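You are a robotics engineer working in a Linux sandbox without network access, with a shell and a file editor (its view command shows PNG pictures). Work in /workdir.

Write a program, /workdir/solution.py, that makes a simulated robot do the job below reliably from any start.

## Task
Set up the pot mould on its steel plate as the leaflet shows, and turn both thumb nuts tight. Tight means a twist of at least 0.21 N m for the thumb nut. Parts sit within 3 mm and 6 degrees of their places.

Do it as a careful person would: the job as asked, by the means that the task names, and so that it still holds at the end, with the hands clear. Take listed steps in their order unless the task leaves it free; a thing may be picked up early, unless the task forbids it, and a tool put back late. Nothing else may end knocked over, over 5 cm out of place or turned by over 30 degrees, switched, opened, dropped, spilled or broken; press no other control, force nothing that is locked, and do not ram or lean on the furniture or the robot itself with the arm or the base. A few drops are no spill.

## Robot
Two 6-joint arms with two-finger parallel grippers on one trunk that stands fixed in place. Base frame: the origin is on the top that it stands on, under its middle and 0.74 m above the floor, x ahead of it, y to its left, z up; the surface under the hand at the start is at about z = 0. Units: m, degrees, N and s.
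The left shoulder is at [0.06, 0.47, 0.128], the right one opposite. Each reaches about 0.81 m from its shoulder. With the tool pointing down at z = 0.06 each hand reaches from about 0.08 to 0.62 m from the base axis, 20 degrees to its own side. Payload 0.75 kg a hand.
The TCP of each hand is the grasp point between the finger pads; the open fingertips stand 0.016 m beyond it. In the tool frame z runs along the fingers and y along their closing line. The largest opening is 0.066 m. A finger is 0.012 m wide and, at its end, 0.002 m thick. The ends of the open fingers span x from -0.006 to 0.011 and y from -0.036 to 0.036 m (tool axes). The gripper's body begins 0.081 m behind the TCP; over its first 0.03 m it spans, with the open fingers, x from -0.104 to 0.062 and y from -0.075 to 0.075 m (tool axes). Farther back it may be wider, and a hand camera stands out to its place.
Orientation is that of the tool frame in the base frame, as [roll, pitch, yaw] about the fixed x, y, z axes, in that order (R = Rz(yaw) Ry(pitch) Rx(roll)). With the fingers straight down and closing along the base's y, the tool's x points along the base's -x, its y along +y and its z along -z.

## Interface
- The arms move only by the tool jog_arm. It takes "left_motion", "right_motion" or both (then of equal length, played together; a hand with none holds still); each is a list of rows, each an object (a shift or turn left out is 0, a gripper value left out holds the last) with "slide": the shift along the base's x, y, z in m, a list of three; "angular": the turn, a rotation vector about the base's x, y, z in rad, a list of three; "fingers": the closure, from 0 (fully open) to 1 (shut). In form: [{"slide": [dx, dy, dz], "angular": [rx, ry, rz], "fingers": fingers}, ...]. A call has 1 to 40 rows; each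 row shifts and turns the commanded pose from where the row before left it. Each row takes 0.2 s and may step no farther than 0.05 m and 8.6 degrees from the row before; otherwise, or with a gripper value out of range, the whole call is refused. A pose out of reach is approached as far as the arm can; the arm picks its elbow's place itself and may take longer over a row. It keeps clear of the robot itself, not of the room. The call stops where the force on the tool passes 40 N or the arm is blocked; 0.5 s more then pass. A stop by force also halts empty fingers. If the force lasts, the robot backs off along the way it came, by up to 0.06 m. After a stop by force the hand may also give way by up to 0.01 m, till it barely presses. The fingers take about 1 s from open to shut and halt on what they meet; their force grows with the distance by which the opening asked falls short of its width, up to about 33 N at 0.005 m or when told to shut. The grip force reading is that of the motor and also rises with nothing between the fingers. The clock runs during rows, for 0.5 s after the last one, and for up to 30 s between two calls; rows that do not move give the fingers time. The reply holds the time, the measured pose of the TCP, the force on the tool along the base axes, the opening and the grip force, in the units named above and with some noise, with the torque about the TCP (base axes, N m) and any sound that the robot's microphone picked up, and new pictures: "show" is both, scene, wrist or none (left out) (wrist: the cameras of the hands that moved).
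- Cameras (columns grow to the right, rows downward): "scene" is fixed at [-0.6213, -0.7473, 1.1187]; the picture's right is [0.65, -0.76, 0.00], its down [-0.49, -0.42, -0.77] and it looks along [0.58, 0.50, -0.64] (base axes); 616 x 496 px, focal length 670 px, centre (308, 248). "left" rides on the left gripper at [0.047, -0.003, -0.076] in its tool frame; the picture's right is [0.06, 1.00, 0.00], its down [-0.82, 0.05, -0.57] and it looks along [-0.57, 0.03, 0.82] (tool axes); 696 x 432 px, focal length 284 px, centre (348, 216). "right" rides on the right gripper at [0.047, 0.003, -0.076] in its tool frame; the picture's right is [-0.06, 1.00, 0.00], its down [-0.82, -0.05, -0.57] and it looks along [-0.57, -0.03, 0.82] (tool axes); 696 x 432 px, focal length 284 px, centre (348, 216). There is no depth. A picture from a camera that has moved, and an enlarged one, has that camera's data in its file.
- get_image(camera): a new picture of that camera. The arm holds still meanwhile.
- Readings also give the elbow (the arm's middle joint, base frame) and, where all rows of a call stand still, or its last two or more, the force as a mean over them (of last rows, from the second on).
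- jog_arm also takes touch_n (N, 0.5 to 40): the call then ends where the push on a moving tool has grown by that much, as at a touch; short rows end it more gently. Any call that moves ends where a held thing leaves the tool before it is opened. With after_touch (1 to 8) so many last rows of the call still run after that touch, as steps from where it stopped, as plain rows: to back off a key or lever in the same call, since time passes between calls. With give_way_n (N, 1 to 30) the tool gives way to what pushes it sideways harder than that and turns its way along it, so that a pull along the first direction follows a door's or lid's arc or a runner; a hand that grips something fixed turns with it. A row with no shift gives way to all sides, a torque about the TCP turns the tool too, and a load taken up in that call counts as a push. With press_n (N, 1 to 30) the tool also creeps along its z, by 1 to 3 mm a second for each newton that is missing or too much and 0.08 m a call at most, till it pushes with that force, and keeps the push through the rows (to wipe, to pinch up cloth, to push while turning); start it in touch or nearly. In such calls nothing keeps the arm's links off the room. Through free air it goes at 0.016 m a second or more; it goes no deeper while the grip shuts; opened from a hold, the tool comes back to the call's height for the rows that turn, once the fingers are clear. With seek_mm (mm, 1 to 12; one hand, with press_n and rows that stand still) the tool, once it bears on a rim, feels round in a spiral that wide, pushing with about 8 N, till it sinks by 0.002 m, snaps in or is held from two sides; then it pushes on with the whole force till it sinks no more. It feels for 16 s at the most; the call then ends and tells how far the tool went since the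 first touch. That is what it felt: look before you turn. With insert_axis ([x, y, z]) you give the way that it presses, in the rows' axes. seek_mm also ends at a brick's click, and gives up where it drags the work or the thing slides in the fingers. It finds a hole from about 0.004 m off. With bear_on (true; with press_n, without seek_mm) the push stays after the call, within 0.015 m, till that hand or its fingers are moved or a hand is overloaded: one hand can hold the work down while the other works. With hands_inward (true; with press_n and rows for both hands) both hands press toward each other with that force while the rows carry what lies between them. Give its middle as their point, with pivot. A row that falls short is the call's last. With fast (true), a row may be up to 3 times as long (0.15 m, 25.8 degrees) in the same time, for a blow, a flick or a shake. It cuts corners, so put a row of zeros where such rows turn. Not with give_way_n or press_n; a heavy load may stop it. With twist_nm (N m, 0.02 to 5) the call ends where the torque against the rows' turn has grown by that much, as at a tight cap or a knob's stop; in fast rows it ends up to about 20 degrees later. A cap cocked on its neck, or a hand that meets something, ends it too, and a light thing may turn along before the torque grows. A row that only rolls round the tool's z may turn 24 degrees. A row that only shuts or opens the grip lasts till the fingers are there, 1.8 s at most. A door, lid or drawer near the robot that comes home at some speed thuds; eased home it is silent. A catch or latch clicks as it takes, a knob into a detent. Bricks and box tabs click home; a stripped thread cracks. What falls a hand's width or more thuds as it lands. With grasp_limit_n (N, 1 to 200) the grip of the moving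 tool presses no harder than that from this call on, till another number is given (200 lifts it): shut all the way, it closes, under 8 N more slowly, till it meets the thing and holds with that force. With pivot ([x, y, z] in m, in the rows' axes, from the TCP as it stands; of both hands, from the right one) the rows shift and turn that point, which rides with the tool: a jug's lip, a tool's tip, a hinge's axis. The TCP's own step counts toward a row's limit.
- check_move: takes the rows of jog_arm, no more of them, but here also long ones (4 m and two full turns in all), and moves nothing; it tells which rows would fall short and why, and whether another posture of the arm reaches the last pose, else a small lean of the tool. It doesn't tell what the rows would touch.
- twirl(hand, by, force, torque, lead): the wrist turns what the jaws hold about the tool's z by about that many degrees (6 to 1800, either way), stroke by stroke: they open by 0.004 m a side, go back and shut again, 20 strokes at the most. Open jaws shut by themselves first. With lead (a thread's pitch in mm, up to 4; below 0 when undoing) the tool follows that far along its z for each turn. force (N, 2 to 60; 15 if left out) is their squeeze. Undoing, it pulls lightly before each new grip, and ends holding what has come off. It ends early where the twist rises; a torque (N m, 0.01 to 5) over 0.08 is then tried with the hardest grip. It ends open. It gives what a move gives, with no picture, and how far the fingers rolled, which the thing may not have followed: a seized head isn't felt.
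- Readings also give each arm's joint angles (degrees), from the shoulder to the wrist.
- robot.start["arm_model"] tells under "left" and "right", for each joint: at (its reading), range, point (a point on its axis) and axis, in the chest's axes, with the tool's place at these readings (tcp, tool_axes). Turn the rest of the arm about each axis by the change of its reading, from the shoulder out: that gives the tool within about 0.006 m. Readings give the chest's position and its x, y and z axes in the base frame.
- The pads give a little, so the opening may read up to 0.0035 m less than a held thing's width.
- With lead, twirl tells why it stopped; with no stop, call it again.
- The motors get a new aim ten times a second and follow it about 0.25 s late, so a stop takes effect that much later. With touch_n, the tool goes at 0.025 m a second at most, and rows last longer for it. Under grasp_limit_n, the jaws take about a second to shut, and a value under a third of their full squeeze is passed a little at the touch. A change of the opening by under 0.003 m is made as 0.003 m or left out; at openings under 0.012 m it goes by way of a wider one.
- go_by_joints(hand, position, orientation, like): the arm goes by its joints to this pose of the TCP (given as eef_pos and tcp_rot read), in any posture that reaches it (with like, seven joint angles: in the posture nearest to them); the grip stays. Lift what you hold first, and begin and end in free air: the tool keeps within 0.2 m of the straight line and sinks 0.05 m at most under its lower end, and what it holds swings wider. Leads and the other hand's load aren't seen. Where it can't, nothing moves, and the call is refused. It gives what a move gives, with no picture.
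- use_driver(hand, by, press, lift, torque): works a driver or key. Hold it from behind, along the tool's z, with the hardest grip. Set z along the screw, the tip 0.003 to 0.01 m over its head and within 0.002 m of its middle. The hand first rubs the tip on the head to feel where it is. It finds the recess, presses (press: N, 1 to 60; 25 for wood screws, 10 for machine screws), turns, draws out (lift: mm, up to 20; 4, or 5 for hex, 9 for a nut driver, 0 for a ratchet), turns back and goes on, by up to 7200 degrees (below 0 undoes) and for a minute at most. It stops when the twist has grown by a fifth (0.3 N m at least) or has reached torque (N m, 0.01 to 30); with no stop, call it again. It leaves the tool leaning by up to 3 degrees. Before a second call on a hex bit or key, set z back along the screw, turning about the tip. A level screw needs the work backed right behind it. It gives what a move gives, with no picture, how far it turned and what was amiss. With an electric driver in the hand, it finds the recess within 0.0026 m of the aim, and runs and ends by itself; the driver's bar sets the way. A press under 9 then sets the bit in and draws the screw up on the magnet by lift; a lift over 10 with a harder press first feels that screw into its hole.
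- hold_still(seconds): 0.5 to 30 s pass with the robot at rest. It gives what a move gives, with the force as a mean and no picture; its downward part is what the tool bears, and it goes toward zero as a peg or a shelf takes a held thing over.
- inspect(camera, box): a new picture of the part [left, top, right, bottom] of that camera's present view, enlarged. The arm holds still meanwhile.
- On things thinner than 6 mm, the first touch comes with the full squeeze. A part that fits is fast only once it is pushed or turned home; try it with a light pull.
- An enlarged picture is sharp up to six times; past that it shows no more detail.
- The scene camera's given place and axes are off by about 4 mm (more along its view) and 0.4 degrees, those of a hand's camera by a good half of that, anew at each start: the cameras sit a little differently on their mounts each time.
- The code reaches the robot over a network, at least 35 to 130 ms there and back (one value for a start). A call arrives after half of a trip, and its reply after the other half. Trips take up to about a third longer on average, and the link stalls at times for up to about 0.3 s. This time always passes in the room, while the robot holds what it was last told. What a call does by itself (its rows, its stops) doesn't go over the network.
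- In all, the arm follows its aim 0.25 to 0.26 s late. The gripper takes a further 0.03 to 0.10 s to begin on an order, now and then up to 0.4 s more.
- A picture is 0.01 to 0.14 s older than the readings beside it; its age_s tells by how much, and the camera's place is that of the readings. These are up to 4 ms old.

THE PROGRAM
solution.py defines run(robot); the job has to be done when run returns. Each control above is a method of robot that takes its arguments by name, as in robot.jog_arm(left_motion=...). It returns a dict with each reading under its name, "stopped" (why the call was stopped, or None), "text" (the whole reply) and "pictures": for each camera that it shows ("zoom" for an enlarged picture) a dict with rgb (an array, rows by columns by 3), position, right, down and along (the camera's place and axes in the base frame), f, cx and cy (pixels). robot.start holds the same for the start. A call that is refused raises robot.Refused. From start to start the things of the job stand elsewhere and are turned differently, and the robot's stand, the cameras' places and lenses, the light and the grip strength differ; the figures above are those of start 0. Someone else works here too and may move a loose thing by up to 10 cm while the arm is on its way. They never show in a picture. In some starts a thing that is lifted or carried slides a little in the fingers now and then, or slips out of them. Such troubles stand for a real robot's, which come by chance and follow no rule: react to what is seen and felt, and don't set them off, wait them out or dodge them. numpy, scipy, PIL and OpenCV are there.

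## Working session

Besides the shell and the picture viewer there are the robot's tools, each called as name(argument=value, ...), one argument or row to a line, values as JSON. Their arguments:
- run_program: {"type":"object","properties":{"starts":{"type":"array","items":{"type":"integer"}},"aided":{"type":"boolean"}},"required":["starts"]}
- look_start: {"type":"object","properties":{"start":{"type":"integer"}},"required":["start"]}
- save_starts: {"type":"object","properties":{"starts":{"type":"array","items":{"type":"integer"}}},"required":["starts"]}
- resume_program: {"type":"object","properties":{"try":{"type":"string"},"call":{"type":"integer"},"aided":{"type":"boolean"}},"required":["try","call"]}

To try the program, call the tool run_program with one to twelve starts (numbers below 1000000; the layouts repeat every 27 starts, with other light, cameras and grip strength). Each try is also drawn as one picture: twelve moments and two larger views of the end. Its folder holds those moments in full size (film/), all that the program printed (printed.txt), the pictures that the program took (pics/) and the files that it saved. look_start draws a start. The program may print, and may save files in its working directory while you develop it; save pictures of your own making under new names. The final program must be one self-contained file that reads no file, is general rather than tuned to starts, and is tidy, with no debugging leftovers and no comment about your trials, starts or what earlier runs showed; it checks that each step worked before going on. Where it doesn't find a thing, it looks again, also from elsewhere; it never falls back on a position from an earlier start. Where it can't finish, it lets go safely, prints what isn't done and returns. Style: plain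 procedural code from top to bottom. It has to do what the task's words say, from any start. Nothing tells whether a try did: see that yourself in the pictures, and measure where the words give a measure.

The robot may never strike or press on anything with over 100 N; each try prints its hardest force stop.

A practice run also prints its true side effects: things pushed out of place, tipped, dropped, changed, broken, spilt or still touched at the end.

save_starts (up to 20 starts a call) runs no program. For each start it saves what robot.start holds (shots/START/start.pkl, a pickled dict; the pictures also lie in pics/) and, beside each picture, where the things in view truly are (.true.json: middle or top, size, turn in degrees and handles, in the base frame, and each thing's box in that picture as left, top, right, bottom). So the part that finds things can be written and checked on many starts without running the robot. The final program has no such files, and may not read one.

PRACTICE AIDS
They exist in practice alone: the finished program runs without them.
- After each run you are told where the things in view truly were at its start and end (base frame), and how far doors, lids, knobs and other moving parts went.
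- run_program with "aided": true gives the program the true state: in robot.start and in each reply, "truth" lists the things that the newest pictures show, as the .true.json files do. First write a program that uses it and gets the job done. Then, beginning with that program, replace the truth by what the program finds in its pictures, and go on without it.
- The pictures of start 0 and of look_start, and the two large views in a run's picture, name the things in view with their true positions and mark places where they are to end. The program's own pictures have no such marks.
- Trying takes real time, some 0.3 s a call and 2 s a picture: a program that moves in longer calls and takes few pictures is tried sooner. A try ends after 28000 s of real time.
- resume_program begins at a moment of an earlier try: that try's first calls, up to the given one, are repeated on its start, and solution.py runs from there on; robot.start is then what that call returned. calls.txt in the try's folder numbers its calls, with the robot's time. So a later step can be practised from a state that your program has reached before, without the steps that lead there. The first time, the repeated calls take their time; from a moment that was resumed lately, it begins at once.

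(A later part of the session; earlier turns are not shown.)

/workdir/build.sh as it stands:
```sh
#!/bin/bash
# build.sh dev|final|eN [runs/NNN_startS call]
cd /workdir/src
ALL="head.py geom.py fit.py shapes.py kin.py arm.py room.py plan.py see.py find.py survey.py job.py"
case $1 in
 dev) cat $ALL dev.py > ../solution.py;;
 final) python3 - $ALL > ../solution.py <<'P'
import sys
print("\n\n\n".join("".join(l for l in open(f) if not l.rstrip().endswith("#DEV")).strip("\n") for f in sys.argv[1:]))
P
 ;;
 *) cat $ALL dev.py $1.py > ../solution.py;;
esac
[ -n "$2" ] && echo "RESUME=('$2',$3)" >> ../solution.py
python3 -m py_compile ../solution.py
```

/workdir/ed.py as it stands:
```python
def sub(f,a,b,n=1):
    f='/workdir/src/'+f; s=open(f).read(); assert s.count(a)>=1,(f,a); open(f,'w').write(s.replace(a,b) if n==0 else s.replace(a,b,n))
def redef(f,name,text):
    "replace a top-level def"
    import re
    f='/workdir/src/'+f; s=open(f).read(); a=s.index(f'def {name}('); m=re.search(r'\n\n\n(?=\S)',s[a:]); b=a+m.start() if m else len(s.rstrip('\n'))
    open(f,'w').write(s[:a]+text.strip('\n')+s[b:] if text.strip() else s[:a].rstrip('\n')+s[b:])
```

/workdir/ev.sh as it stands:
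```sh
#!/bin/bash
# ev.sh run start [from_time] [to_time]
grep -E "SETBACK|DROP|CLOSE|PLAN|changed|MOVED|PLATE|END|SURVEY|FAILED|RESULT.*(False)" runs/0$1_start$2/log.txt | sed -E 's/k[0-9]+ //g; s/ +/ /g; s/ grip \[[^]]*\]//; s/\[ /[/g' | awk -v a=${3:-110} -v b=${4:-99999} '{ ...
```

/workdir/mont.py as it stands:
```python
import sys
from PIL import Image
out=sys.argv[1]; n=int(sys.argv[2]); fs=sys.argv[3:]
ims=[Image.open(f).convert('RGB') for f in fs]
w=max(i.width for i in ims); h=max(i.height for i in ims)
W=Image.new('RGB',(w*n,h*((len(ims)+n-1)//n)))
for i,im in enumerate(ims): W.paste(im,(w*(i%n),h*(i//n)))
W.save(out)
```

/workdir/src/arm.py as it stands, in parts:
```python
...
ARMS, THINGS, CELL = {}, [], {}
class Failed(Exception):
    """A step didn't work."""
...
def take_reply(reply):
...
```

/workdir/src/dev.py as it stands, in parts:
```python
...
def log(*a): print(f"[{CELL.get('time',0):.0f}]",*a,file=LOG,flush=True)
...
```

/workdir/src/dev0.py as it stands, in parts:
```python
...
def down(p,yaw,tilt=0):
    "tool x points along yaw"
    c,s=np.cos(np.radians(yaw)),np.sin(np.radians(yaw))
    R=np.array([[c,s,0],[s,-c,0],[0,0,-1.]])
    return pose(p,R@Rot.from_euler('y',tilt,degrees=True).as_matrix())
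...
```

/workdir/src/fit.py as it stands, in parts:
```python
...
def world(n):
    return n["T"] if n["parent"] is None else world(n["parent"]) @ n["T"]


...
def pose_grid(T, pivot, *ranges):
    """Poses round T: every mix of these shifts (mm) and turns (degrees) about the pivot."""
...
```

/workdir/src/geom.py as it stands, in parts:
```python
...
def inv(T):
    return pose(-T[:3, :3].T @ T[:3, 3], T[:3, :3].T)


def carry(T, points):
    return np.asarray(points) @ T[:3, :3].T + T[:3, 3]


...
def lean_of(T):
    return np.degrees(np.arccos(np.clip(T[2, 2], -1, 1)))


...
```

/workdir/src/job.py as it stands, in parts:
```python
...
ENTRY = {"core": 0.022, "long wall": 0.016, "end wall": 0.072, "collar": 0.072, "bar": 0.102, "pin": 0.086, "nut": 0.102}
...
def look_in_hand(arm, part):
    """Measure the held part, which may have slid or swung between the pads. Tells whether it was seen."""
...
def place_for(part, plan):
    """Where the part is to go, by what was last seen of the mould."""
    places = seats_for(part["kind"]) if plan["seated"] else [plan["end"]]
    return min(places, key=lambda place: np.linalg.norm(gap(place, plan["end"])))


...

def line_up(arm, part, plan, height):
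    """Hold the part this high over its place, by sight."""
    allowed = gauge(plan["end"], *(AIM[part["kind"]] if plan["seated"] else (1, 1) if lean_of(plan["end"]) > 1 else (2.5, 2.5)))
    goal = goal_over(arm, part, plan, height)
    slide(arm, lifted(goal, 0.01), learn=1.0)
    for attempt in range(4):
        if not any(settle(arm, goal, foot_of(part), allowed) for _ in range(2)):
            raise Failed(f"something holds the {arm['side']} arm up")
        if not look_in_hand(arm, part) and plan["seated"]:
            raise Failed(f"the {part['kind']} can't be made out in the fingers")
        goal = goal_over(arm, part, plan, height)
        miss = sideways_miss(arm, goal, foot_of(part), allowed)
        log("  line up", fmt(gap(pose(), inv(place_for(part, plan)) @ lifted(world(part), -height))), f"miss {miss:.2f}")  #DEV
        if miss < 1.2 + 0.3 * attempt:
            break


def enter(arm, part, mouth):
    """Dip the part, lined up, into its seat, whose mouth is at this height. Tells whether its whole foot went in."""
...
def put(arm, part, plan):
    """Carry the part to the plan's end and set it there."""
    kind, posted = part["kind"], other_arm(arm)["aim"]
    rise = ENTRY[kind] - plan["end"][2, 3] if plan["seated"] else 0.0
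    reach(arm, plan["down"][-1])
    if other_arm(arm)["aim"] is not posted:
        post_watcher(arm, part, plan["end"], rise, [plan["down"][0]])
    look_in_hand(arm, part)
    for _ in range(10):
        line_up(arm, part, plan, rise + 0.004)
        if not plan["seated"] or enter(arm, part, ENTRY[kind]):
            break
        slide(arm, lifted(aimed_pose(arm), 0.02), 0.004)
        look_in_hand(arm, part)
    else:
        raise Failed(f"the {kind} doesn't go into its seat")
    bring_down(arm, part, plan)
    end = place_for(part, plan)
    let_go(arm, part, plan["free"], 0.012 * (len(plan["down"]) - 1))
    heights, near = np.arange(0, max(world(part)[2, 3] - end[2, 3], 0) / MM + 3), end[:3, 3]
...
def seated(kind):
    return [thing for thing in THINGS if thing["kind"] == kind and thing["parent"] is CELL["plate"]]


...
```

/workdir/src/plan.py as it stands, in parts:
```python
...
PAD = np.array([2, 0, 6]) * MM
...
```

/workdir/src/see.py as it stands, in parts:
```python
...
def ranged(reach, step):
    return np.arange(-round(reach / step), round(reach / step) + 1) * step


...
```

```bash
cd /workdir; ./ev.sh 54 137 700 1100 | head -20; awk -F'[][]' '{t=$2+0} t>=815&&t<=935' runs/054_start137/log.txt | grep -v "try \|likely\|close " | sed -E 's/ +/ /g' | cut -c1-200 | head -50; echo;  awk -F'[][]' '{t=$2+0} t>=1730&&t<=1830' runs/054_start128/log.txt | sed -E 's/ +/ /g' | cut -c1-160 | head -40
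```

```text
[705] changed -3.3 0.8 2.2 / -2.2 -7.6 0.8 True
[727] changed -7.2 1.7 3.5 / -3.9 -14.7 0.8 True
[742] changed -11.1 2.5 4.2 / -5.4 -22.3 1.0 True
[749] changed -12.4 2.6 4.0 / -5.4 -26.7 1.3 True
[787] changed -18.0 4.0 4.2 / -7.3 -32.6 0.9 True
[795] changed -20.0 4.4 3.9 / -8.3 -38.6 0.9 True
[802] changed -21.0 4.6 3.8 / -8.7 -41.9 0.6 True
[839] changed -25.4 5.5 3.0 /-10.4 -48.6 0.7 False
[839] SETBACK the bar has slid too far in the fingers
[845] PLAN set down bar [0.089 0.031 0.026] [-0.21 0.01 0.98]
[869] DROP bar [0.303 -0.055 0.207]
[910] SURVEY 2 bar 300.1 -33.6 71.9 / 0.3 1.1 160.9
[937] CLOSE bar 0.97 [299. -33. 79.] [0. 0.01 1. ] 
[937] PLAN bar right seated tilt 10 cost 1.0 [0.299 -0.033 0.072] [0.298 -0.047 0.072] [0. 0. 1.]
[1012] PLAN pin left seated tilt 10 cost 0.4 [0.274 0.451 -0. ] [0.272 -0.041 0.043] [0. -0. 1.]
[1023] PLAN pin left seated tilt 10 cost 0.4 [0.28 0.454 -0. ] [0.272 -0.041 0.043] [0. -0. 1.]
[1100] PLAN pin left seated tilt 20 cost 1.1 [0.072 0.259 -0. ] [0.323 -0.052 0.043] [0. 0. 1.]
[815] settle -0.7 -0.2 0.8 / 0.0 0.0 -0.1 miss 1.70
[818] settle -1.5 -1.4 -1.7 / -0.2 0.0 -0.1 miss 4.02
[822] settle -1.7 -0.9 -1.3 / -0.0 -0.1 -0.0 miss 3.41
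[825] settle -2.2 -0.3 -1.6 / 0.1 0.1 0.0 miss 3.71
[829] settle -2.0 -0.6 1.2 / 0.3 0.3 -0.1 miss 4.05
[832] settle -2.0 -0.3 0.5 / 0.1 0.0 -0.3 miss 4.51
[836] settle -1.6 0.1 0.2 / 0.2 -0.1 -0.3 miss 3.37
[839] settle -1.5 0.0 0.0 / -0.0 -0.1 -0.1 miss 2.82
[839] hand [(np.float64(0.74), ' 0.6 0.1 0.2 / 0.1 0.0 -0.1'), (np.float64(0.71), ' 0.6 0.1 0.1 / 0.1 -0.0 -0.0')] 655.0
[839] hand [(np.float64(0.76), ' 0.1 0.0 -0.0 / 0.0 -0.0 -0.0'), (np.float64(0.72), ' 0.1 0.0 -0.0 / 0.0 -0.0 -0.0')] 1330.0
[839] work bar 7.9 0.2 7.2 / -0.2 6.9 0.2 hand 0.6 -0.1 0.1 / 0.1 -0.1 0.1 [0.21 0.98] [0.9 0.85 0.96 0.74 0.7 0.76 0.72] [494. 273. 218. 167. 291. 103. 638. 287.] []
k124 k125 [839] changed -25.4 5.5 3.0 /-10.4 -48.6 0.7 False
[839] SETBACK the bar has slid too far in the fingers
[839] CK 409
[845] hand [(np.float64(0.71), ' -0.5 -0.1 -0.3 / -0.0 -0.1 -0.3'), (np.float64(0.66), ' -0.5 -0.2 -0.3 / 0.0 -0.0 -0.3')] 556.0
[845] hand [(np.float64(0.68), ' 0.0 -0.1 -0.1 / 0.0 0.0 0.0'), (np.float64(0.64), ' 0.0 -0.1 -0.1 / 0.0 0.0 0.0')] 1651.0
[845] work bar 5.8 -2.2 2.9 / 1.7 4.0 -0.5 hand -0.4 -0.3 -0.2 / -0.0 0.1 -0.2 [0.26 0.95] [0.87 0.88 0.93 0.65 0.71 0.65 0.68] [483. 263. 231. 214. 232. 118. 642. 397.] []
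k126 k127 [845] PLAN set down bar [0.089 0.031 0.026] [-0.21 0.01 0.98]
[850] route left [array([-90., 26., 83., 54., 71., -97.]), array([ -89., -15., 112., 86., 48., -110.]), array([-115., -7., 134., 69., 47., -106.])]
[852] !! left 28 ['stopped in row 5 (left hand): the force on the tool passed its limit at 40 N (the readings are from after the stop); the commanded pose is now the measured one'] [89.3, 22.2, 0.0, 8
[853] route left [array([ -91., 23., 89., 58., 67., -100.]), array([ -89., -15., 112., 86., 48., -110.]), array([-115., -7., 134., 69., 47., -106.])]
[856] !! left 67 ['stopped in row 8 (left hand): the force on the tool passed its limit at 40 N (the readings are from after the stop); the commanded pose is now the measured one'] [89.0, 19.9, 0.0, 9
[857] route left [array([ -91., 21., 92., 60., 64., -102.]), array([ -89., -15., 112., 86., 48., -110.]), array([-115., -7., 134., 69., 47., -106.])]
[860] !! left 66 ['stopped in row 8 (left hand): the force on the tool passed its limit at 40 N (the readings are from after the stop); the commanded pose is now the measured one'] [88.8, 18.0, 0.0, 9
[865] route left [array([ -90., 19., 96., 63., 61., -103.]), array([ -89., -15., 112., 86., 48., -110.]), array([-115., -7., 134., 69., 47., -106.])]
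[868] !! left 27 ['stopped in row 5 (left hand): the held thing left the tool; the commanded pose is now the measured one'] [88.3, 7.9, 0.0, 100.0, -64.3, 54.6, 98.3]
[869] DROP bar [ 0.303 -0.055 0.207]
[869] SETBACK the bar has slipped out of the fingers
[869] CK 423
[872] CK 425
[888] route left [array([-15., -18., 84., -0., 106., 0.]), array([-35., -15., 86., 3., 95., 67.]), array([-45., -18., 85., 0., 105., 90.])]
[896] route left [array([-45., -17., 84., 0., 106., 90.]), array([-42., -15., 86., 3., 95., -47.]), array([-45., -18., 85., 0., 105., -90.])]
[910] SURVEY 2 bar 300.1 -33.6 71.9 / 0.3 1.1 160.9

[1731] settle 1.2 -0.3 1.4 / 0.0 -0.2 -0.0 miss 1.37
[1734] settle -0.2 -0.5 -2.4 / 0.0 0.2 -0.1 miss 0.97
[1738] nut gripped 0.0286 -1.0 0.4 -2.3 / -0.0 0.3 0.2
[1740] stroke 227 182 False 0.19 0.0286 -0.4 -0.1 -2.2 / 0.5 0.3 0.3
[1744] work nut -0.0 0.0 0.0 / -0.0 0.0 0.2 hand 0.2 0.0 0.1 / -0.0 -0.2 -0.1 [0.96] [1. 1. 0.67 1. 0.82 0.97 0.77 0.74 0.82 0.52 0.96] [483. 159. 9. 9. 6. 60. 
k321 k322 k323 k324 [1744] nut at 92.4 159 
[1753] settle -0.9 -0.1 -1.0 / 0.1 0.3 -0.0 miss 1.16
[1757] settle -0.2 -0.0 0.5 / -0.1 0.1 0.0 miss 0.24
[1760] nut gripped 0.0286 -0.5 0.4 2.4 / 0.0 0.0 -0.0
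[1762] stroke 227 182 False 0.14 0.0286 0.2 -0.1 2.3 / 0.4 0.2 0.3
[1766] work nut -0.0 0.0 -0.0 / -0.0 -0.0 0.3 hand -0.2 -0.1 0.0 / 0.0 0.1 0.0 [0.96] [1. 1. 1. 1. 0.77 0.97 0.73 0.77 0.77 0.52 0.96] [503. 132. 9. 9. 6. 60. 5
k325 k326 k327 k328 [1766] nut at 92.2 159 
[1775] settle -0.1 -0.5 1.0 / -0.2 -0.5 0.0 miss 0.67
[1778] nut gripped 0.0286 -1.3 -0.1 0.1 / -0.2 -0.3 0.5
[1783] !! right 11 ['stopped in row 11 (right hand): the force on the tool passed its limit at 40 N (the readings are from after the stop); the commanded pose i
[1783] stroke 227 182 True -0.0 0.0286 -0.6 0.0 0.2 / 0.2 0.4 0.2
[1787] work nut 0.0 -0.0 0.0 / -0.0 0.0 -0.2 hand 0.3 0.2 -0.0 / 0.0 0.1 0.1 [0.97] [0.99 1. 0.89 1. 0.78 0.96 0.86 0.74 0.85 0.55 0.96] [505. 95. 9. 9. 6. 60. 
k329 k330 k331 k332 [1787] nut at 92.0 159 
[1795] settle -1.0 -0.5 0.9 / 0.0 -0.2 0.1 miss 1.34
[1798] settle 1.1 -0.4 1.2 / -0.0 0.1 -0.1 miss 1.29
[1802] settle 0.4 0.5 -1.2 / -0.2 -0.1 -0.1 miss 0.72
[1805] nut gripped 0.0286 -0.4 0.7 -0.9 / 0.0 -0.0 -0.0
[1806] twist 225 -0.04 0.0286 -0.3 0.6 -0.7 / 0.1 0.1 0.6
[1807] twist 223 -0.16 0.0286 -0.3 0.6 -0.7 / 0.1 -0.1 0.4
[1808] twist 221 -0.18 0.0286 -0.3 0.6 -0.8 / 0.1 -0.0 0.3
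[1809] twist 219 -0.18 0.0286 -0.5 0.5 -0.7 / 0.1 -0.1 0.1
[1810] twist 217 -0.21 0.0286 -0.5 0.5 -0.7 / 0.1 -0.1 0.2
[1811] twist 215 -0.19 0.0286 -0.5 0.5 -0.6 / 0.0 -0.1 0.4
[1812] twist 213 -0.17 0.0286 -0.2 0.3 -0.8 / 0.2 -0.2 0.5
[1813] twist 211 -0.2 0.0286 -0.1 0.3 -0.7 / 0.3 -0.3 0.3
[1814] twist 209 -0.23 0.0286 -0.1 0.2 -0.7 / 0.2 -0.2 0.1
[1815] twist 207 -0.16 0.0286 -0.2 0.3 -0.6 / 0.2 -0.3 0.4
[1816] twist 205 -0.17 0.0286 -0.2 0.2 -0.6 / 0.4 -0.5 0.7
[1817] twist 203 -0.19 0.0286 -0.1 0.3 -0.7 / 0.3 -0.4 0.5
[1818] twist 201 -0.16 0.0286 -0.2 0.5 -0.9 / 0.3 -0.6 0.6
[1819] twist 199 -0.13 0.0286 -0.1 0.6 -1.0 / 0.2 -0.5 0.5
[1820] twist 197 -0.23 0.0286 0.0 0.3 -1.1 / 0.2 -0.6 0.4
[1821] twist 195 -0.16 0.0286 -0.0 0.3 -1.1 / 0.2 -0.7 0.8
[1822] twist 193 -0.14 0.0286 -0.0 0.2 -1.1 / 0.3 -0.7 0.5
[1823] twist 191 -0.23 0.0286 0.1 0.2 -0.8 / 0.1 -0.6 0.4
```

```bash
cd /workdir; awk -F'[][]' '{t=$2+0} t>=640&&t<=815' runs/054_start137/log.txt | grep -v "try \|likely\|close \|settle\| hand \[" | sed -E 's/ +/ /g' | cut -c1-130 | head -40; rm -f v/a.png; python3 mont.py v/a.png 2 runs/054_start137/k112_work.png runs/054_start137/k113_work.png runs/054_start137/k124_work.png runs/054_start137/k125_work.png runs/054_start137/k126_work.png runs/054_start137/k127_work.png
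```

```text
[648] at grip True 1.0 -0.4 -0.1 / 0.1 0.1 0.3
[649] gripped 0.025 0.6 -0.4 -0.3 / 0.0 0.2 0.2
[654] lifted 0.025 2.4 -1.2 -3.4 / 0.5 -0.2 0.5
[654] route left [array([-85., 7., 109., -1., 54., 6.]), array([-83., 7., 92., -2., 55., 12.]), array([-75., 33., 59., 9., 84., -6
[659] work bar 0.0 -0.7 0.4 / -0.1 -0.1 0.6 hand -0.3 -1.8 -0.3 / 0.3 -0.6 0.2 [0.99 0.99] [0.92 0.89 0.96 0.61 0.77 0.61 0.64] [6
[668] work bar 0.1 0.0 0.1 / 0.1 0.1 -0.0 hand -0.1 0.1 0.1 / 0.0 -0.0 0.1 [0.97 0.97] [0.9 0.88 0.96 0.66 0.72 0.75 0.76] [660. 3
k104 k105 [668] line up -0.2 0.4 -1.0 / 0.0 0.0 0.3 miss 1.62
[705] work bar 2.0 -0.2 11.6 / -0.4 7.9 0.3 hand -0.1 0.1 -0.1 / -0.1 -0.1 -0.1 [0.25 0.98] [0.9 0.85 0.97 0.63 0.69 0.68 0.74] [6
k106 k107 [705] changed -3.3 0.8 2.2 / -2.2 -7.6 0.8 True
[705] line up 0.3 0.2 -11.5 / 0.4 7.9 -0.2 miss 2.30
[727] work bar 2.9 0.1 10.4 / -0.3 7.3 0.0 hand 0.1 0.2 -0.1 / 0.0 0.0 -0.0 [0.21 0.98] [0.92 0.86 0.97 0.59 0.67 0.74 0.71] [611.
k108 k109 [727] changed -7.2 1.7 3.5 / -3.9 -14.7 0.8 True
[727] line up 0.1 0.2 -11.0 / 0.2 7.3 -0.2 miss 2.05
[742] work bar 5.0 -0.2 10.4 / 0.1 7.8 0.1 hand 0.2 0.2 -0.6 / -0.1 -0.0 -0.1 [0.2 0.99] [0.87 0.86 0.94 0.54 0.72 0.74 0.67] [590
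k110 k111 [742] changed -11.1 2.5 4.2 / -5.4 -22.3 1.0 True
[742] line up 0.3 0.1 -9.7 / -0.3 7.6 -0.1 miss 2.13
[745] work bar 0.5 0.0 0.6 / 0.1 0.5 -0.1 hand -0.3 -0.1 0.1 / -0.0 0.0 0.0 [1. 1.] [0.9 0.87 0.94 0.58 0.7 0.73 0.67] [587. 311. 
k112 k113 [745] dip bar [-9.8 -9.6 19. 19.2] 0.4 0.1 25.3 / -0.5 8.0 -0.1
[749] work bar 3.4 -0.9 3.9 / 0.8 3.7 0.1 hand 0.1 -0.1 -0.1 / -0.0 -0.1 -0.0 [0.29 0.99] [0.92 0.85 0.93 0.56 0.7 0.73 0.67] [573
k114 k115 [749] changed -12.4 2.6 4.0 / -5.4 -26.7 1.3 True
[787] work bar 3.6 0.8 9.2 / -0.8 6.1 -0.1 hand 0.8 0.4 0.0 / -0.0 -0.1 -0.1 [0.19 1. ] [0.88 0.88 0.97 0.65 0.72 0.65 0.72] [555.
k116 k117 [787] changed -18.0 4.0 4.2 / -7.3 -32.6 0.9 True
[787] line up -0.1 -0.8 -9.5 / 0.0 6.3 0.4 miss 2.69
[795] work bar 6.9 -0.3 5.9 / 0.2 6.1 -0.1 hand 0.5 -0.3 0.1 / 0.1 0.0 0.2 [0.23 0.99] [0.94 0.86 0.95 0.65 0.69 0.7 0.7 ] [527. 2
k118 k119 [795] changed -20.0 4.4 3.9 / -8.3 -38.6 0.9 True
[795] line up -0.1 -0.2 -9.8 / -0.4 6.1 0.1 miss 1.25
[798] work bar 0.5 -0.0 0.3 / 0.0 0.4 -0.1 hand -0.2 -0.0 -0.1 / -0.0 0.0 -0.0 [0.99 0.99] [0.92 0.87 0.95 0.67 0.67 0.68 0.72] [5
k120 k121 [798] dip bar [-7.1 -7. 16.3 16.5] -0.1 -0.3 25.3 / -0.3 6.5 0.2
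[802] work bar 3.7 0.2 2.7 / 0.0 2.9 -0.3 hand -0.3 0.2 -0.2 / -0.1 -0.1 -0.2 [0.35 0.99] [0.92 0.89 0.94 0.68 0.74 0.74 0.69] [50
k122 k123 [802] changed -21.0 4.6 3.8 / -8.7 -41.9 0.6 True
```

View /workdir/v/a.png

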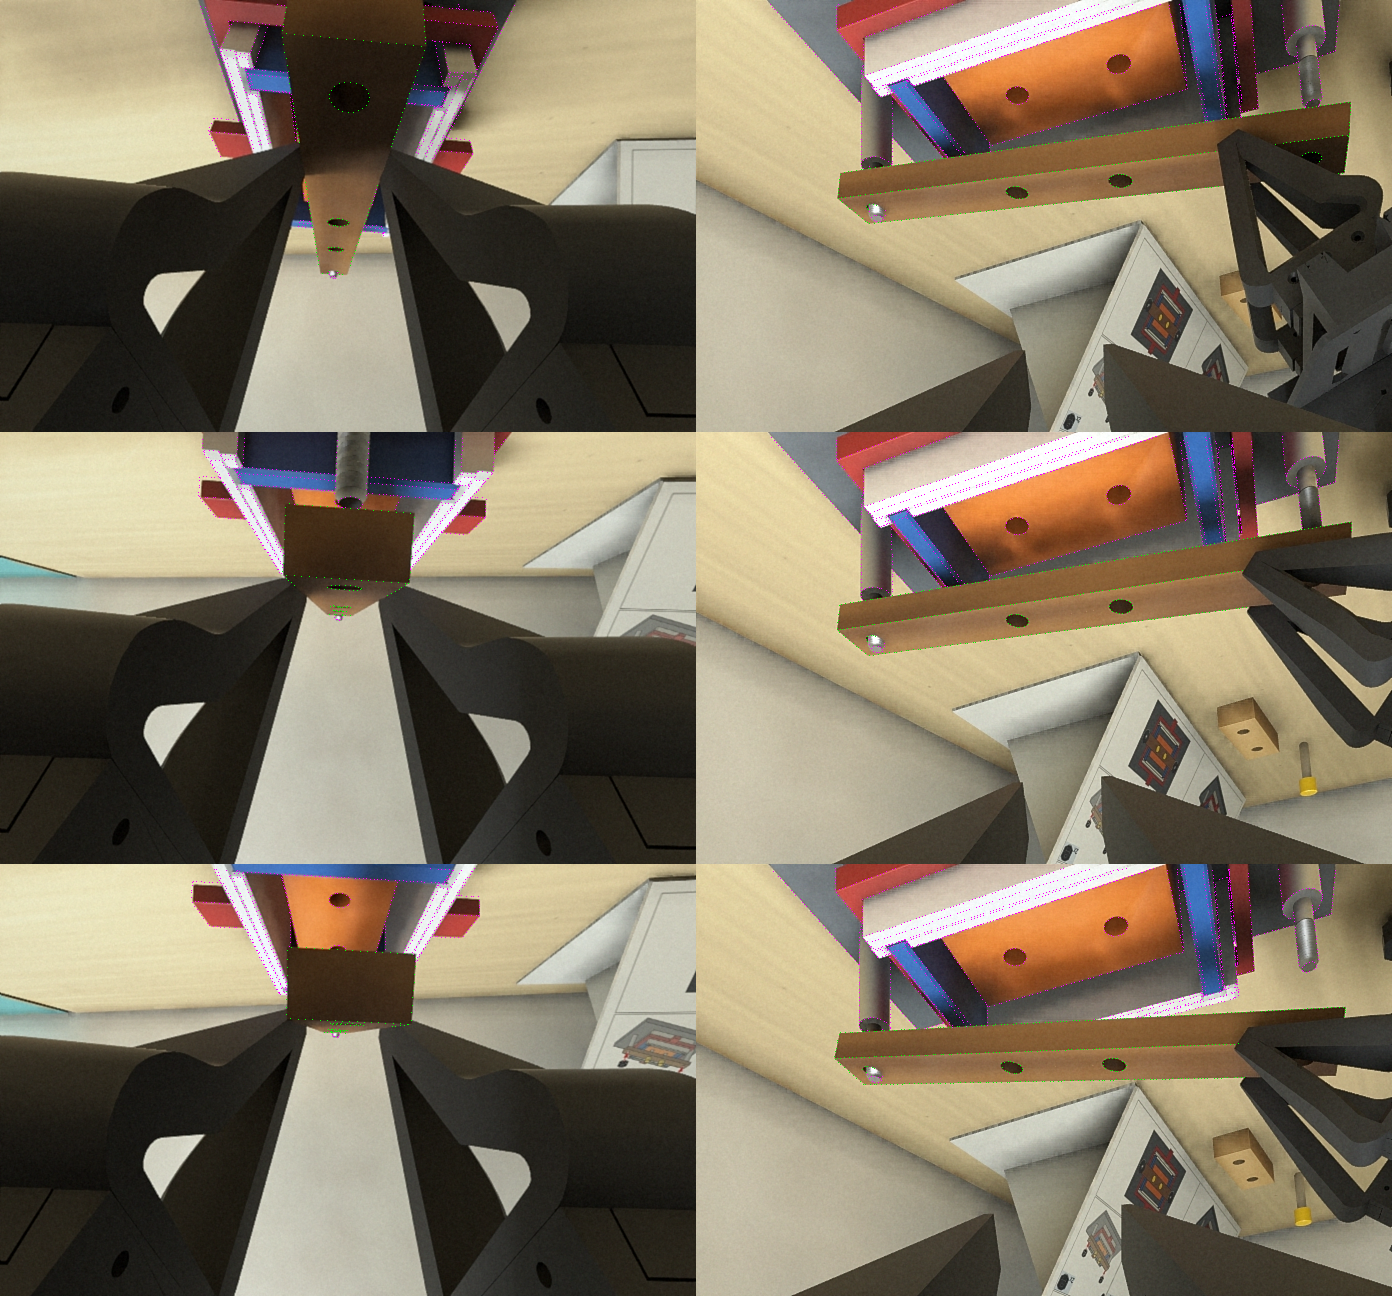

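```bash
cd /workdir; python3 - <<'P'
from ed import *
sub('job.py','''def line_up(arm, part, plan, height):
    """Hold the part this high over its place, by sight."""
''','''def hooked(arm, part, plan):
    """Whether the bar has tipped in the fingers and hangs on one stud. It binds there and can only go on down.

    It then turns back between the pads, so it is taken for level from here on."""
    place = place_for(part, plan)
    holes = carry(inv(place) @ world(part), [(-0.108, 0, 0), (0.108, 0, 0)])
    x, y, z = holes[holes[:, 2].argmin()]
    if not (plan["seated"] and part["kind"] == "bar" and z < ENTRY["bar"] - place[2, 3] - 0.005 and np.hypot(abs(x) - 0.108, y) < 0.003):
        return False
    turns = pose_grid(part["T"], PAD, [0], [0], [0], [0], ranged(20, 0.25), [0])
    part["T"] = turns[(arm["hand"]["T"] @ turns)[:, 2, 2].argmax()]
    log("  HOOKED", (holes * 1e3).round(1))  #DEV
    return True


def line_up(arm, part, plan, height):
    """Hold the part this high over its place, by sight. Tells whether it is still free."""
''')
sub('job.py','''            raise Failed(f"the {part['kind']} can't be made out in the fingers")
        goal = goal_over''','''            raise Failed(f"the {part['kind']} can't be made out in the fingers")
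        if hooked(arm, part, plan):
            return False
        goal = goal_over''')
sub('job.py','''        if miss < 1.2 + 0.3 * attempt:
            break
''','''        if miss < 1.2 + 0.3 * attempt:
            break
    return True
''')
sub('job.py','''        line_up(arm, part, plan, rise + 0.004)
        if not plan["seated"] or enter(arm, part, ENTRY[kind]):
''','''        if not line_up(arm, part, plan, rise + 0.004) or not plan["seated"] or enter(arm, part, ENTRY[kind]):
''')
P
grep -n "CK" runs/054_start137/log.txt | awk -F'[][]' '$2>560 && $2<700' | cut -c1-60; grep -n "PLAN bar" runs/054_start137/log.txt | cut -c1-150
```

```text
338:[563] CK 291
368:[623] CK 320
369:[623] CK 320
370:[623] PLAN bar left seated tilt 10 cost 3.6 grip [-70.  -0.  14.] [ 0.094  0.004 -0.   ] [ 0.298 -0.047  0.072] [-0. -0.  1.]
513:[937] PLAN bar right seated tilt 10 cost 1.0 grip [-15.   0.  12.] [ 0.299 -0.033  0.072] [ 0.298 -0.047  0.072] [0. 0. 1.]
```

```bash
cd /workdir; cat > src/e21.py <<'P'
_ns=next_step
def next_step():
    if seated("bar"): return False
    return _ns()
P
./build.sh e21 runs/054_start137 320
```

```text
(no output)
```

resume_program(
  try="054_start137",
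  call=320,
)

```text
start 137: the program ran to its end; ended at 698 s after 44 calls; force stops 0; side effects: none; picture: runs/055_start137/film.png
truly, at the start (base frame, m): mould plate middle [0.301, -0.048, 0.051], turned -12.0 degrees; mould core middle [0.016, -0.145, 0.023], turned -101.0 degrees; long wall middle [0.128, 0.236, 0.031], turned -86.0 degrees; end wall middle [0.25, 0.327, 0.031], turned -113.0 degrees; long wall middle [0.188, 0.285, 0.031], turned -94.0 degrees; end wall middle [0.307, 0.17, 0.031], turned -65.0 degrees; collar middle [0.342, -0.278, 0.006], turned 0.0 degrees; clamp bar middle [0.094, 0.001, 0.007], turned -91.0 degrees; drain pin middle [0.282, 0.449, 0.03], turned 83.0 degrees; drain pin middle [0.076, 0.258, 0.03], turned -101.0 degrees; thumb nut middle [0.152, 0.103, 0.009], turned -162.0 degrees; thumb nut middle [-0.048, 0.211, 0.009], turned 172.0 degrees; leaflet middle [0.467, 0.371, 0.133], turned -94.0 degrees; pin holder middle [0.318, 0.355, 0.011], turned -90.0 degrees
truly, at the end (base frame, m): mould plate middle [0.301, -0.048, 0.051], turned -12.0 degrees; mould core middle [0.3, -0.048, 0.033], turned 168.0 degrees; long wall middle [0.311, -0.001, 0.041], turned 168.0 degrees; end wall middle [0.365, -0.062, 0.041], turned -102.0 degrees; long wall middle [0.29, -0.094, 0.041], turned -12.0 degrees; end wall middle [0.236, -0.034, 0.041], turned -103.0 degrees; collar middle [0.3, -0.048, 0.046], turned -12.0 degrees; clamp bar middle [0.302, -0.049, 0.079], turned -12.0 degrees; drain pin middle [0.282, 0.449, 0.03], turned 83.0 degrees; drain pin middle [0.076, 0.258, 0.03], turned -101.0 degrees; thumb nut middle [0.152, 0.103, 0.009], turned -162.0 degrees; thumb nut middle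 [-0.048, 0.211, 0.009], turned 172.0 degrees; pin holder middle [0.318, 0.355, 0.011], turned -90.0 degrees
```

```bash
cd /workdir; cat >> src/e21.py <<'P'
_lu=line_up; DONE=[]
def line_up(arm,part,plan,height):
    r=_lu(arm,part,plan,height)
    if not DONE and plan["seated"]:
        DONE.append(1)
        for n in (6,3,1.5):
            take_reply(CELL["robot"].jog_arm(**{arm["side"]+"_motion":[{"fingers":1.0},{},{},{}]},grasp_limit_n=n))
            take_reply(CELL["robot"].jog_arm(**{arm["side"]+"_motion":[{"fingers":1.0},{},{},{}]},grasp_limit_n=200))
            look_in_hand(arm,part); log("WEAK",n,lean_of(world(part)))
            if lean_of(world(part))>4: break
        r=_lu(arm,part,plan,height)
    return r
P
./build.sh e21 runs/054_start137 320
```

```text
(no output)
```

resume_program(
  try="054_start137",
  call=320,
)

```text
start 137: the program ran to its end; ended at 735 s after 60 calls; force stops 0; side effects: none; picture: runs/056_start137/film.png
truly, at the start (base frame, m): mould plate middle [0.301, -0.048, 0.051], turned -12.0 degrees; mould core middle [0.016, -0.145, 0.023], turned -101.0 degrees; long wall middle [0.128, 0.236, 0.031], turned -86.0 degrees; end wall middle [0.25, 0.327, 0.031], turned -113.0 degrees; long wall middle [0.188, 0.285, 0.031], turned -94.0 degrees; end wall middle [0.307, 0.17, 0.031], turned -65.0 degrees; collar middle [0.342, -0.278, 0.006], turned 0.0 degrees; clamp bar middle [0.094, 0.001, 0.007], turned -91.0 degrees; drain pin middle [0.282, 0.449, 0.03], turned 83.0 degrees; drain pin middle [0.076, 0.258, 0.03], turned -101.0 degrees; thumb nut middle [0.152, 0.103, 0.009], turned -162.0 degrees; thumb nut middle [-0.048, 0.211, 0.009], turned 172.0 degrees; leaflet middle [0.467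, 0.371, 0.133], turned -94.0 degrees; pin holder middle [0.318, 0.355, 0.011], turned -90.0 degrees
truly, at the end (base frame, m): mould plate middle [0.301, -0.048, 0.051], turned -12.0 degrees; mould core middle [0.3, -0.048, 0.033], turned 168.0 degrees; long wall middle [0.311, -0.001, 0.041], turned 168.0 degrees; end wall middle [0.365, -0.062, 0.041], turned -102.0 degrees; long wall middle [0.29, -0.094, 0.041], turned -12.0 degrees; end wall middle [0.236, -0.034, 0.041], turned -103.0 degrees; collar middle [0.3, -0.048, 0.046], turned -12.0 degrees; clamp bar middle [0.302, -0.048, 0.079], turned -12.0 degrees; drain pin middle [0.282, 0.449, 0.03], turned 83.0 degrees; drain pin middle [0.076, 0.258, 0.03], turned -101.0 degrees; thumb nut middle [0.152, 0.103, 0.009], turned -162.0 degrees; thumb nut middle [-0.048, 0.211, 0.009], turned 172.0 degrees; pin holder middle [0.318, 0.355, 0.011], turned -90.0 degrees
```

```bash
cd /workdir; cat runs/056_start137/log.txt | grep -v "try \|likely\|close \|settle\| hand \[\|lower" | sed -E 's/ +/ /g' | cut -c1-130 | tail -n +8 | head -40
```

```text
[631] look bar -4.7 -2.2 0.2 / -0.1 0.0 -0.1 hand -0.0 -0.1 -2.2 / 0.3 -0.0 0.0 0.98 226.0
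[647] at grip True -0.2 -1.3 1.0 / 0.0 0.0 -0.2
[648] gripped 0.025 -0.3 -0.5 0.2 / 0.0 0.1 -0.3
[653] lifted 0.025 1.8 -1.3 -3.2 / 0.4 -0.1 0.6
[653] route left [array([-85., 7., 109., -1., 54., 6.]), array([-78., 22., 69., -4., 70., -27.]), array([-75., 33., 59., 9., 84., 
[658] work bar 0.4 0.3 0.6 / -0.2 -0.1 -0.2 hand -0.6 -1.6 -0.3 / 0.3 -0.6 0.3 [0.95 0.95] [0.91 0.89 0.94 0.6 0.72 0.74 0.67] [66
[678] work bar 0.0 -0.0 0.2 / 0.0 0.1 0.1 hand -0.1 0.1 0.2 / 0.1 -0.1 0.0 [0.99 0.99] [0.93 0.85 0.96 0.66 0.72 0.75 0.73] [656. 
k4 k5 [678] line up -0.7 0.1 -2.7 / 0.1 0.2 -0.1 miss 1.33
[686] work bar 0.0 -0.0 0.0 / 0.0 0.0 0.0 hand 0.1 -0.0 -0.1 / -0.0 0.1 0.0 [0.98 0.98] [0.91 0.89 0.94 0.6 0.73 0.71 0.73] [655. 
k6 k7 [686] line up 0.4 0.0 1.3 / -0.2 -0.1 0.2 miss 0.87
[691] work bar 1.8 -0.1 5.1 / -0.1 4.4 0.1 hand 0.1 0.0 0.1 / -0.0 -0.0 -0.0 [0.25 0.99] [0.91 0.89 0.96 0.65 0.66 0.71 0.74] [638
k8 k9 [691] WEAK 6 4.322826477174671
[704] work bar 0.0 -0.0 0.1 / 0.0 0.1 0.0 hand -0.4 0.2 -0.2 / 0.0 -0.0 -0.0 [0.99 0.99] [0.92 0.82 0.96 0.6 0.75 0.74 0.75] [647.
k10 k11 [704] line up -0.5 -0.6 1.6 / -0.3 -0.2 0.0 miss 1.32
[713] work bar 0.2 0.0 0.3 / -0.0 0.2 0.0 hand 0.2 0.4 -0.7 / 0.2 0.0 -0.0 [0.95 0.95] [0.91 0.84 0.96 0.6 0.71 0.75 0.73] [643. 3
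k12 k13 [713] line up 0.4 0.3 -0.9 / 0.1 0.2 0.2 miss 1.19
[716] work bar -0.1 0.0 -0.3 / -0.0 -0.1 0.0 hand -0.1 -0.4 0.8 / -0.2 -0.1 0.0 [0.99 0.99] [0.89 0.91 0.98 0.68 0.72 0.78 0.75] [
k14 k15 [716] dip bar [3.6 3.6 4.2 4.2] 0.6 0.1 26.1 / -0.0 0.2 -0.0
[726] work bar 0.1 0.1 0.5 / -0.4 0.6 0.1 hand 0.2 0.2 0.1 / 0.0 0.1 0.0 [0.98 0.98] [0.68 0.92 0.91 0.64 0.68 0.8 0.67] [589. 248
k16 k17 [726] held at 1.2 0.2 -0.0 / 0.1 0.1 0.1
[734] work bar 1.1 -0.3 -0.0 / 0.0 0.0 -0.0 hand -0.5 -0.4 0.1 / 0.0 -0.0 -0.1 [0.97 0.96] [0.85 0.81 0.95 0.65 0.64 0.74 0.64] [6
k18 k19 [734] RESULT bar True True 1.1 -0.0 -0.0 / 0.0 0.0 -0.0 
[734] CK 380
[734] CK 380
[734] END real 63 cpu 17
```

```bash
cd /workdir; sed -i 's/>4: break/>7: break/; s/for n in (6,3,1.5)/for n in (5,4,3,2,1.5)/' src/e21.py; ./build.sh e21 runs/054_start137 320
```

```text
(no output)
```

resume_program(
  try="054_start137",
  call=320,
)

```text
start 137: the program ran to its end; ended at 743 s after 69 calls; force stops 0; side effects: none; picture: runs/057_start137/film.png
truly, at the start (base frame, m): mould plate middle [0.301, -0.048, 0.051], turned -12.0 degrees; mould core middle [0.016, -0.145, 0.023], turned -101.0 degrees; long wall middle [0.128, 0.236, 0.031], turned -86.0 degrees; end wall middle [0.25, 0.327, 0.031], turned -113.0 degrees; long wall middle [0.188, 0.285, 0.031], turned -94.0 degrees; end wall middle [0.307, 0.17, 0.031], turned -65.0 degrees; collar middle [0.342, -0.278, 0.006], turned 0.0 degrees; clamp bar middle [0.094, 0.001, 0.007], turned -91.0 degrees; drain pin middle [0.282, 0.449, 0.03], turned 83.0 degrees; drain pin middle [0.076, 0.258, 0.03], turned -101.0 degrees; thumb nut middle [0.152, 0.103, 0.009], turned -162.0 degrees; thumb nut middle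 [-0.048, 0.211, 0.009], turned 172.0 degrees; leaflet middle [0.467, 0.371, 0.133], turned -94.0 degrees; pin holder middle [0.318, 0.355, 0.011], turned -90.0 degrees
truly, at the end (base frame, m): mould plate middle [0.301, -0.048, 0.051], turned -12.0 degrees; mould core middle [0.3, -0.048, 0.033], turned 168.0 degrees; long wall middle [0.311, -0.001, 0.041], turned 168.0 degrees; end wall middle [0.365, -0.062, 0.041], turned -102.0 degrees; long wall middle [0.29, -0.094, 0.041], turned -12.0 degrees; end wall middle [0.236, -0.034, 0.041], turned -103.0 degrees; collar middle [0.3, -0.048, 0.046], turned -12.0 degrees; clamp bar middle [0.3, -0.048, 0.079], turned -12.0 degrees; drain pin middle [0.282, 0.449, 0.03], turned 83.0 degrees; drain pin middle [0.076, 0.258, 0.03], turned -101.0 degrees; thumb nut middle [0.152, 0.103, 0.009], turned -162.0 degrees; thumb nut middle [-0.048, 0.211, 0.009], turned 172.0 degrees; pin holder middle [0.318, 0.355, 0.011], turned -90.0 degrees
```

```bash
cd /workdir; cat runs/057_start137/log.txt | grep -v "try \|likely\|close \|settle\| hand \[\|work" | sed -E 's/ +/ /g' | cut -c1-130 | tail -n +12 | head -40
```

```text
[652] route left [array([-85., 7., 109., -2., 54., 6.]), array([-78., 22., 69., -4., 70., -27.]), array([-75., 33., 59., 9., 84., 
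k4 k5 [670] line up 0.2 0.0 1.8 / 0.1 0.1 -0.1 miss 0.40
k6 k7 [674] WEAK 5 3.9848324733700875
k8 k9 [679] WEAK 4 6.894083482556
k10 k11 [684] WEAK 3 6.957473585240389
k12 k13 [688] WEAK 2 6.979957030319294
k14 k15 [693] WEAK 1.5 6.855973445688702
[693] changed -0.4 0.1 1.0 / -1.6 -6.4 0.1 True
k16 k17 [724] HOOKED [[-1.071e+02 8.000e-01 3.150e+01]
 [ 1.073e+02 1.000e-01 5.100e+00]]
[726] lower 26.5 lag -3.9 0.8 -0.4 -1.3 / 0.0 -0.2 0.2 [3.5, -5.1, 5.2]
[727] lower 22.0 lag -3.4 1.4 0.2 -1.8 / 0.0 -0.3 -0.0 [2.6, -6.6, 5.3]
[728] lower 17.5 lag -2.9 1.6 0.3 -2.2 / -0.0 -0.3 -0.1 [3.4, -4.8, 4.1]
[729] lower 13.0 lag -2.4 1.1 0.6 -1.2 / -0.1 -0.2 -0.2 [3.0, -5.7, 6.0]
[730] lower 8.5 lag -1.9 1.3 0.4 1.7 / -0.2 -0.2 -0.1 [2.4, -3.0, 5.3]
[732] lower 4.0 lag -1.4 0.7 0.3 2.0 / -0.2 -0.2 0.1 [2.0, -2.7, 6.2]
[733] lower -0.5 lag -0.9 0.3 0.2 2.6 / -0.3 -0.2 0.1 [2.4, -2.9, 6.0]
[734] lower -5.0 lag -0.4 0.1 0.4 5.0 / -0.4 -0.3 0.0 [2.8, -11.3, 15.1]
k18 k19 [735] held at -0.7 0.4 -0.1 / 0.4 0.1 -0.0
k20 k21 [742] RESULT bar True True -0.6 0.1 -0.0 / 0.0 0.0 -0.1 
[742] CK 389
[742] CK 389
[742] END real 70 cpu 17
```

```bash
cd /workdir && ls && wc -l src/*.py && cat build.sh
```

```text
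__pycache__
between.sh
build.sh
caldims.py
cols.pkl
cols2.pkl
cols3.pkl
dims.pkl
dv.py
ed.py
ev.sh
hands.pkl
lg.sh
mont.py
o1.txt
o2.txt
old.py
pics
poses.pkl
runs
shots
sol_035.py
solution.py
src
src_bak1
src_bak2
src_bak3
src_bak4
src_bak5
src_bak6
src_bak7
src_bak8
start0
sum.sh
t1.py
t10.py
t11.py
t12.py
t13.py
t14.py
t15.py
t16.py
t17.py
t18.py
t19.py
t2.py
t20.py
t21.py
t22.py
t23.py
t24.py
t25.py
t26.py
t27.py
t28.py
t29.py
t3.py
t30.py
t31.py
t32.py
t33.py
t34.py
t35.py
t36.py
t37.py
t38.py
t39.py
t4.py
t40.py
t41.py
t42.py
t43.py
t44.py
t45.py
t46.py
t47.py
t48.py
t49.py
t5.py
t50.py
t51.py
t52.py
t53.py
t54.py
t6.py
t7.py
t8.py
t9.py
v
    19 src/aid.py
   200 src/arm.py
    55 src/dev.py
    34 src/dev0.py
    19 src/e1.py
    27 src/e10.py
    20 src/e11.py
    21 src/e12.py
    31 src/e13.py
    26 src/e14.py
     2 src/e15.py
    15 src/e16.py
    17 src/e17.py
     7 src/e18.py
     6 src/e19.py
    17 src/e2.py
     4 src/e20.py
    16 src/e21.py
    31 src/e3.py
    22 src/e4.py
    32 src/e5.py
     6 src/e6.py
    33 src/e7.py
    21 src/e8.py
     9 src/e9.py
   279 src/find.py
   207 src/fit.py
   141 src/geom.py
    11 src/head.py
   577 src/job.py
    36 src/kin.py
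   195 src/plan.py
   169 src/room.py
   262 src/see.py
    93 src/shapes.py
   163 src/survey.py
  2823 total
#!/bin/bash
# build.sh dev|final|eN [runs/NNN_startS call]
cd /workdir/src
ALL="head.py geom.py fit.py shapes.py kin.py arm.py room.py plan.py see.py find.py survey.py job.py"
case $1 in
 dev) cat $ALL dev.py > ../solution.py;;
 final) python3 - $ALL > ../solution.py <<'P'
import sys
print("\n\n\n".join("".join(l for l in open(f) if not l.rstrip().endswith("#DEV")).strip("\n") for f in sys.argv[1:]))
P
 ;;
 *) cat $ALL dev.py $1.py > ../solution.py;;
esac
[ -n "$2" ] && echo "RESUME=('$2',$3)" >> ../solution.py
python3 -m py_compile ../solution.py
```

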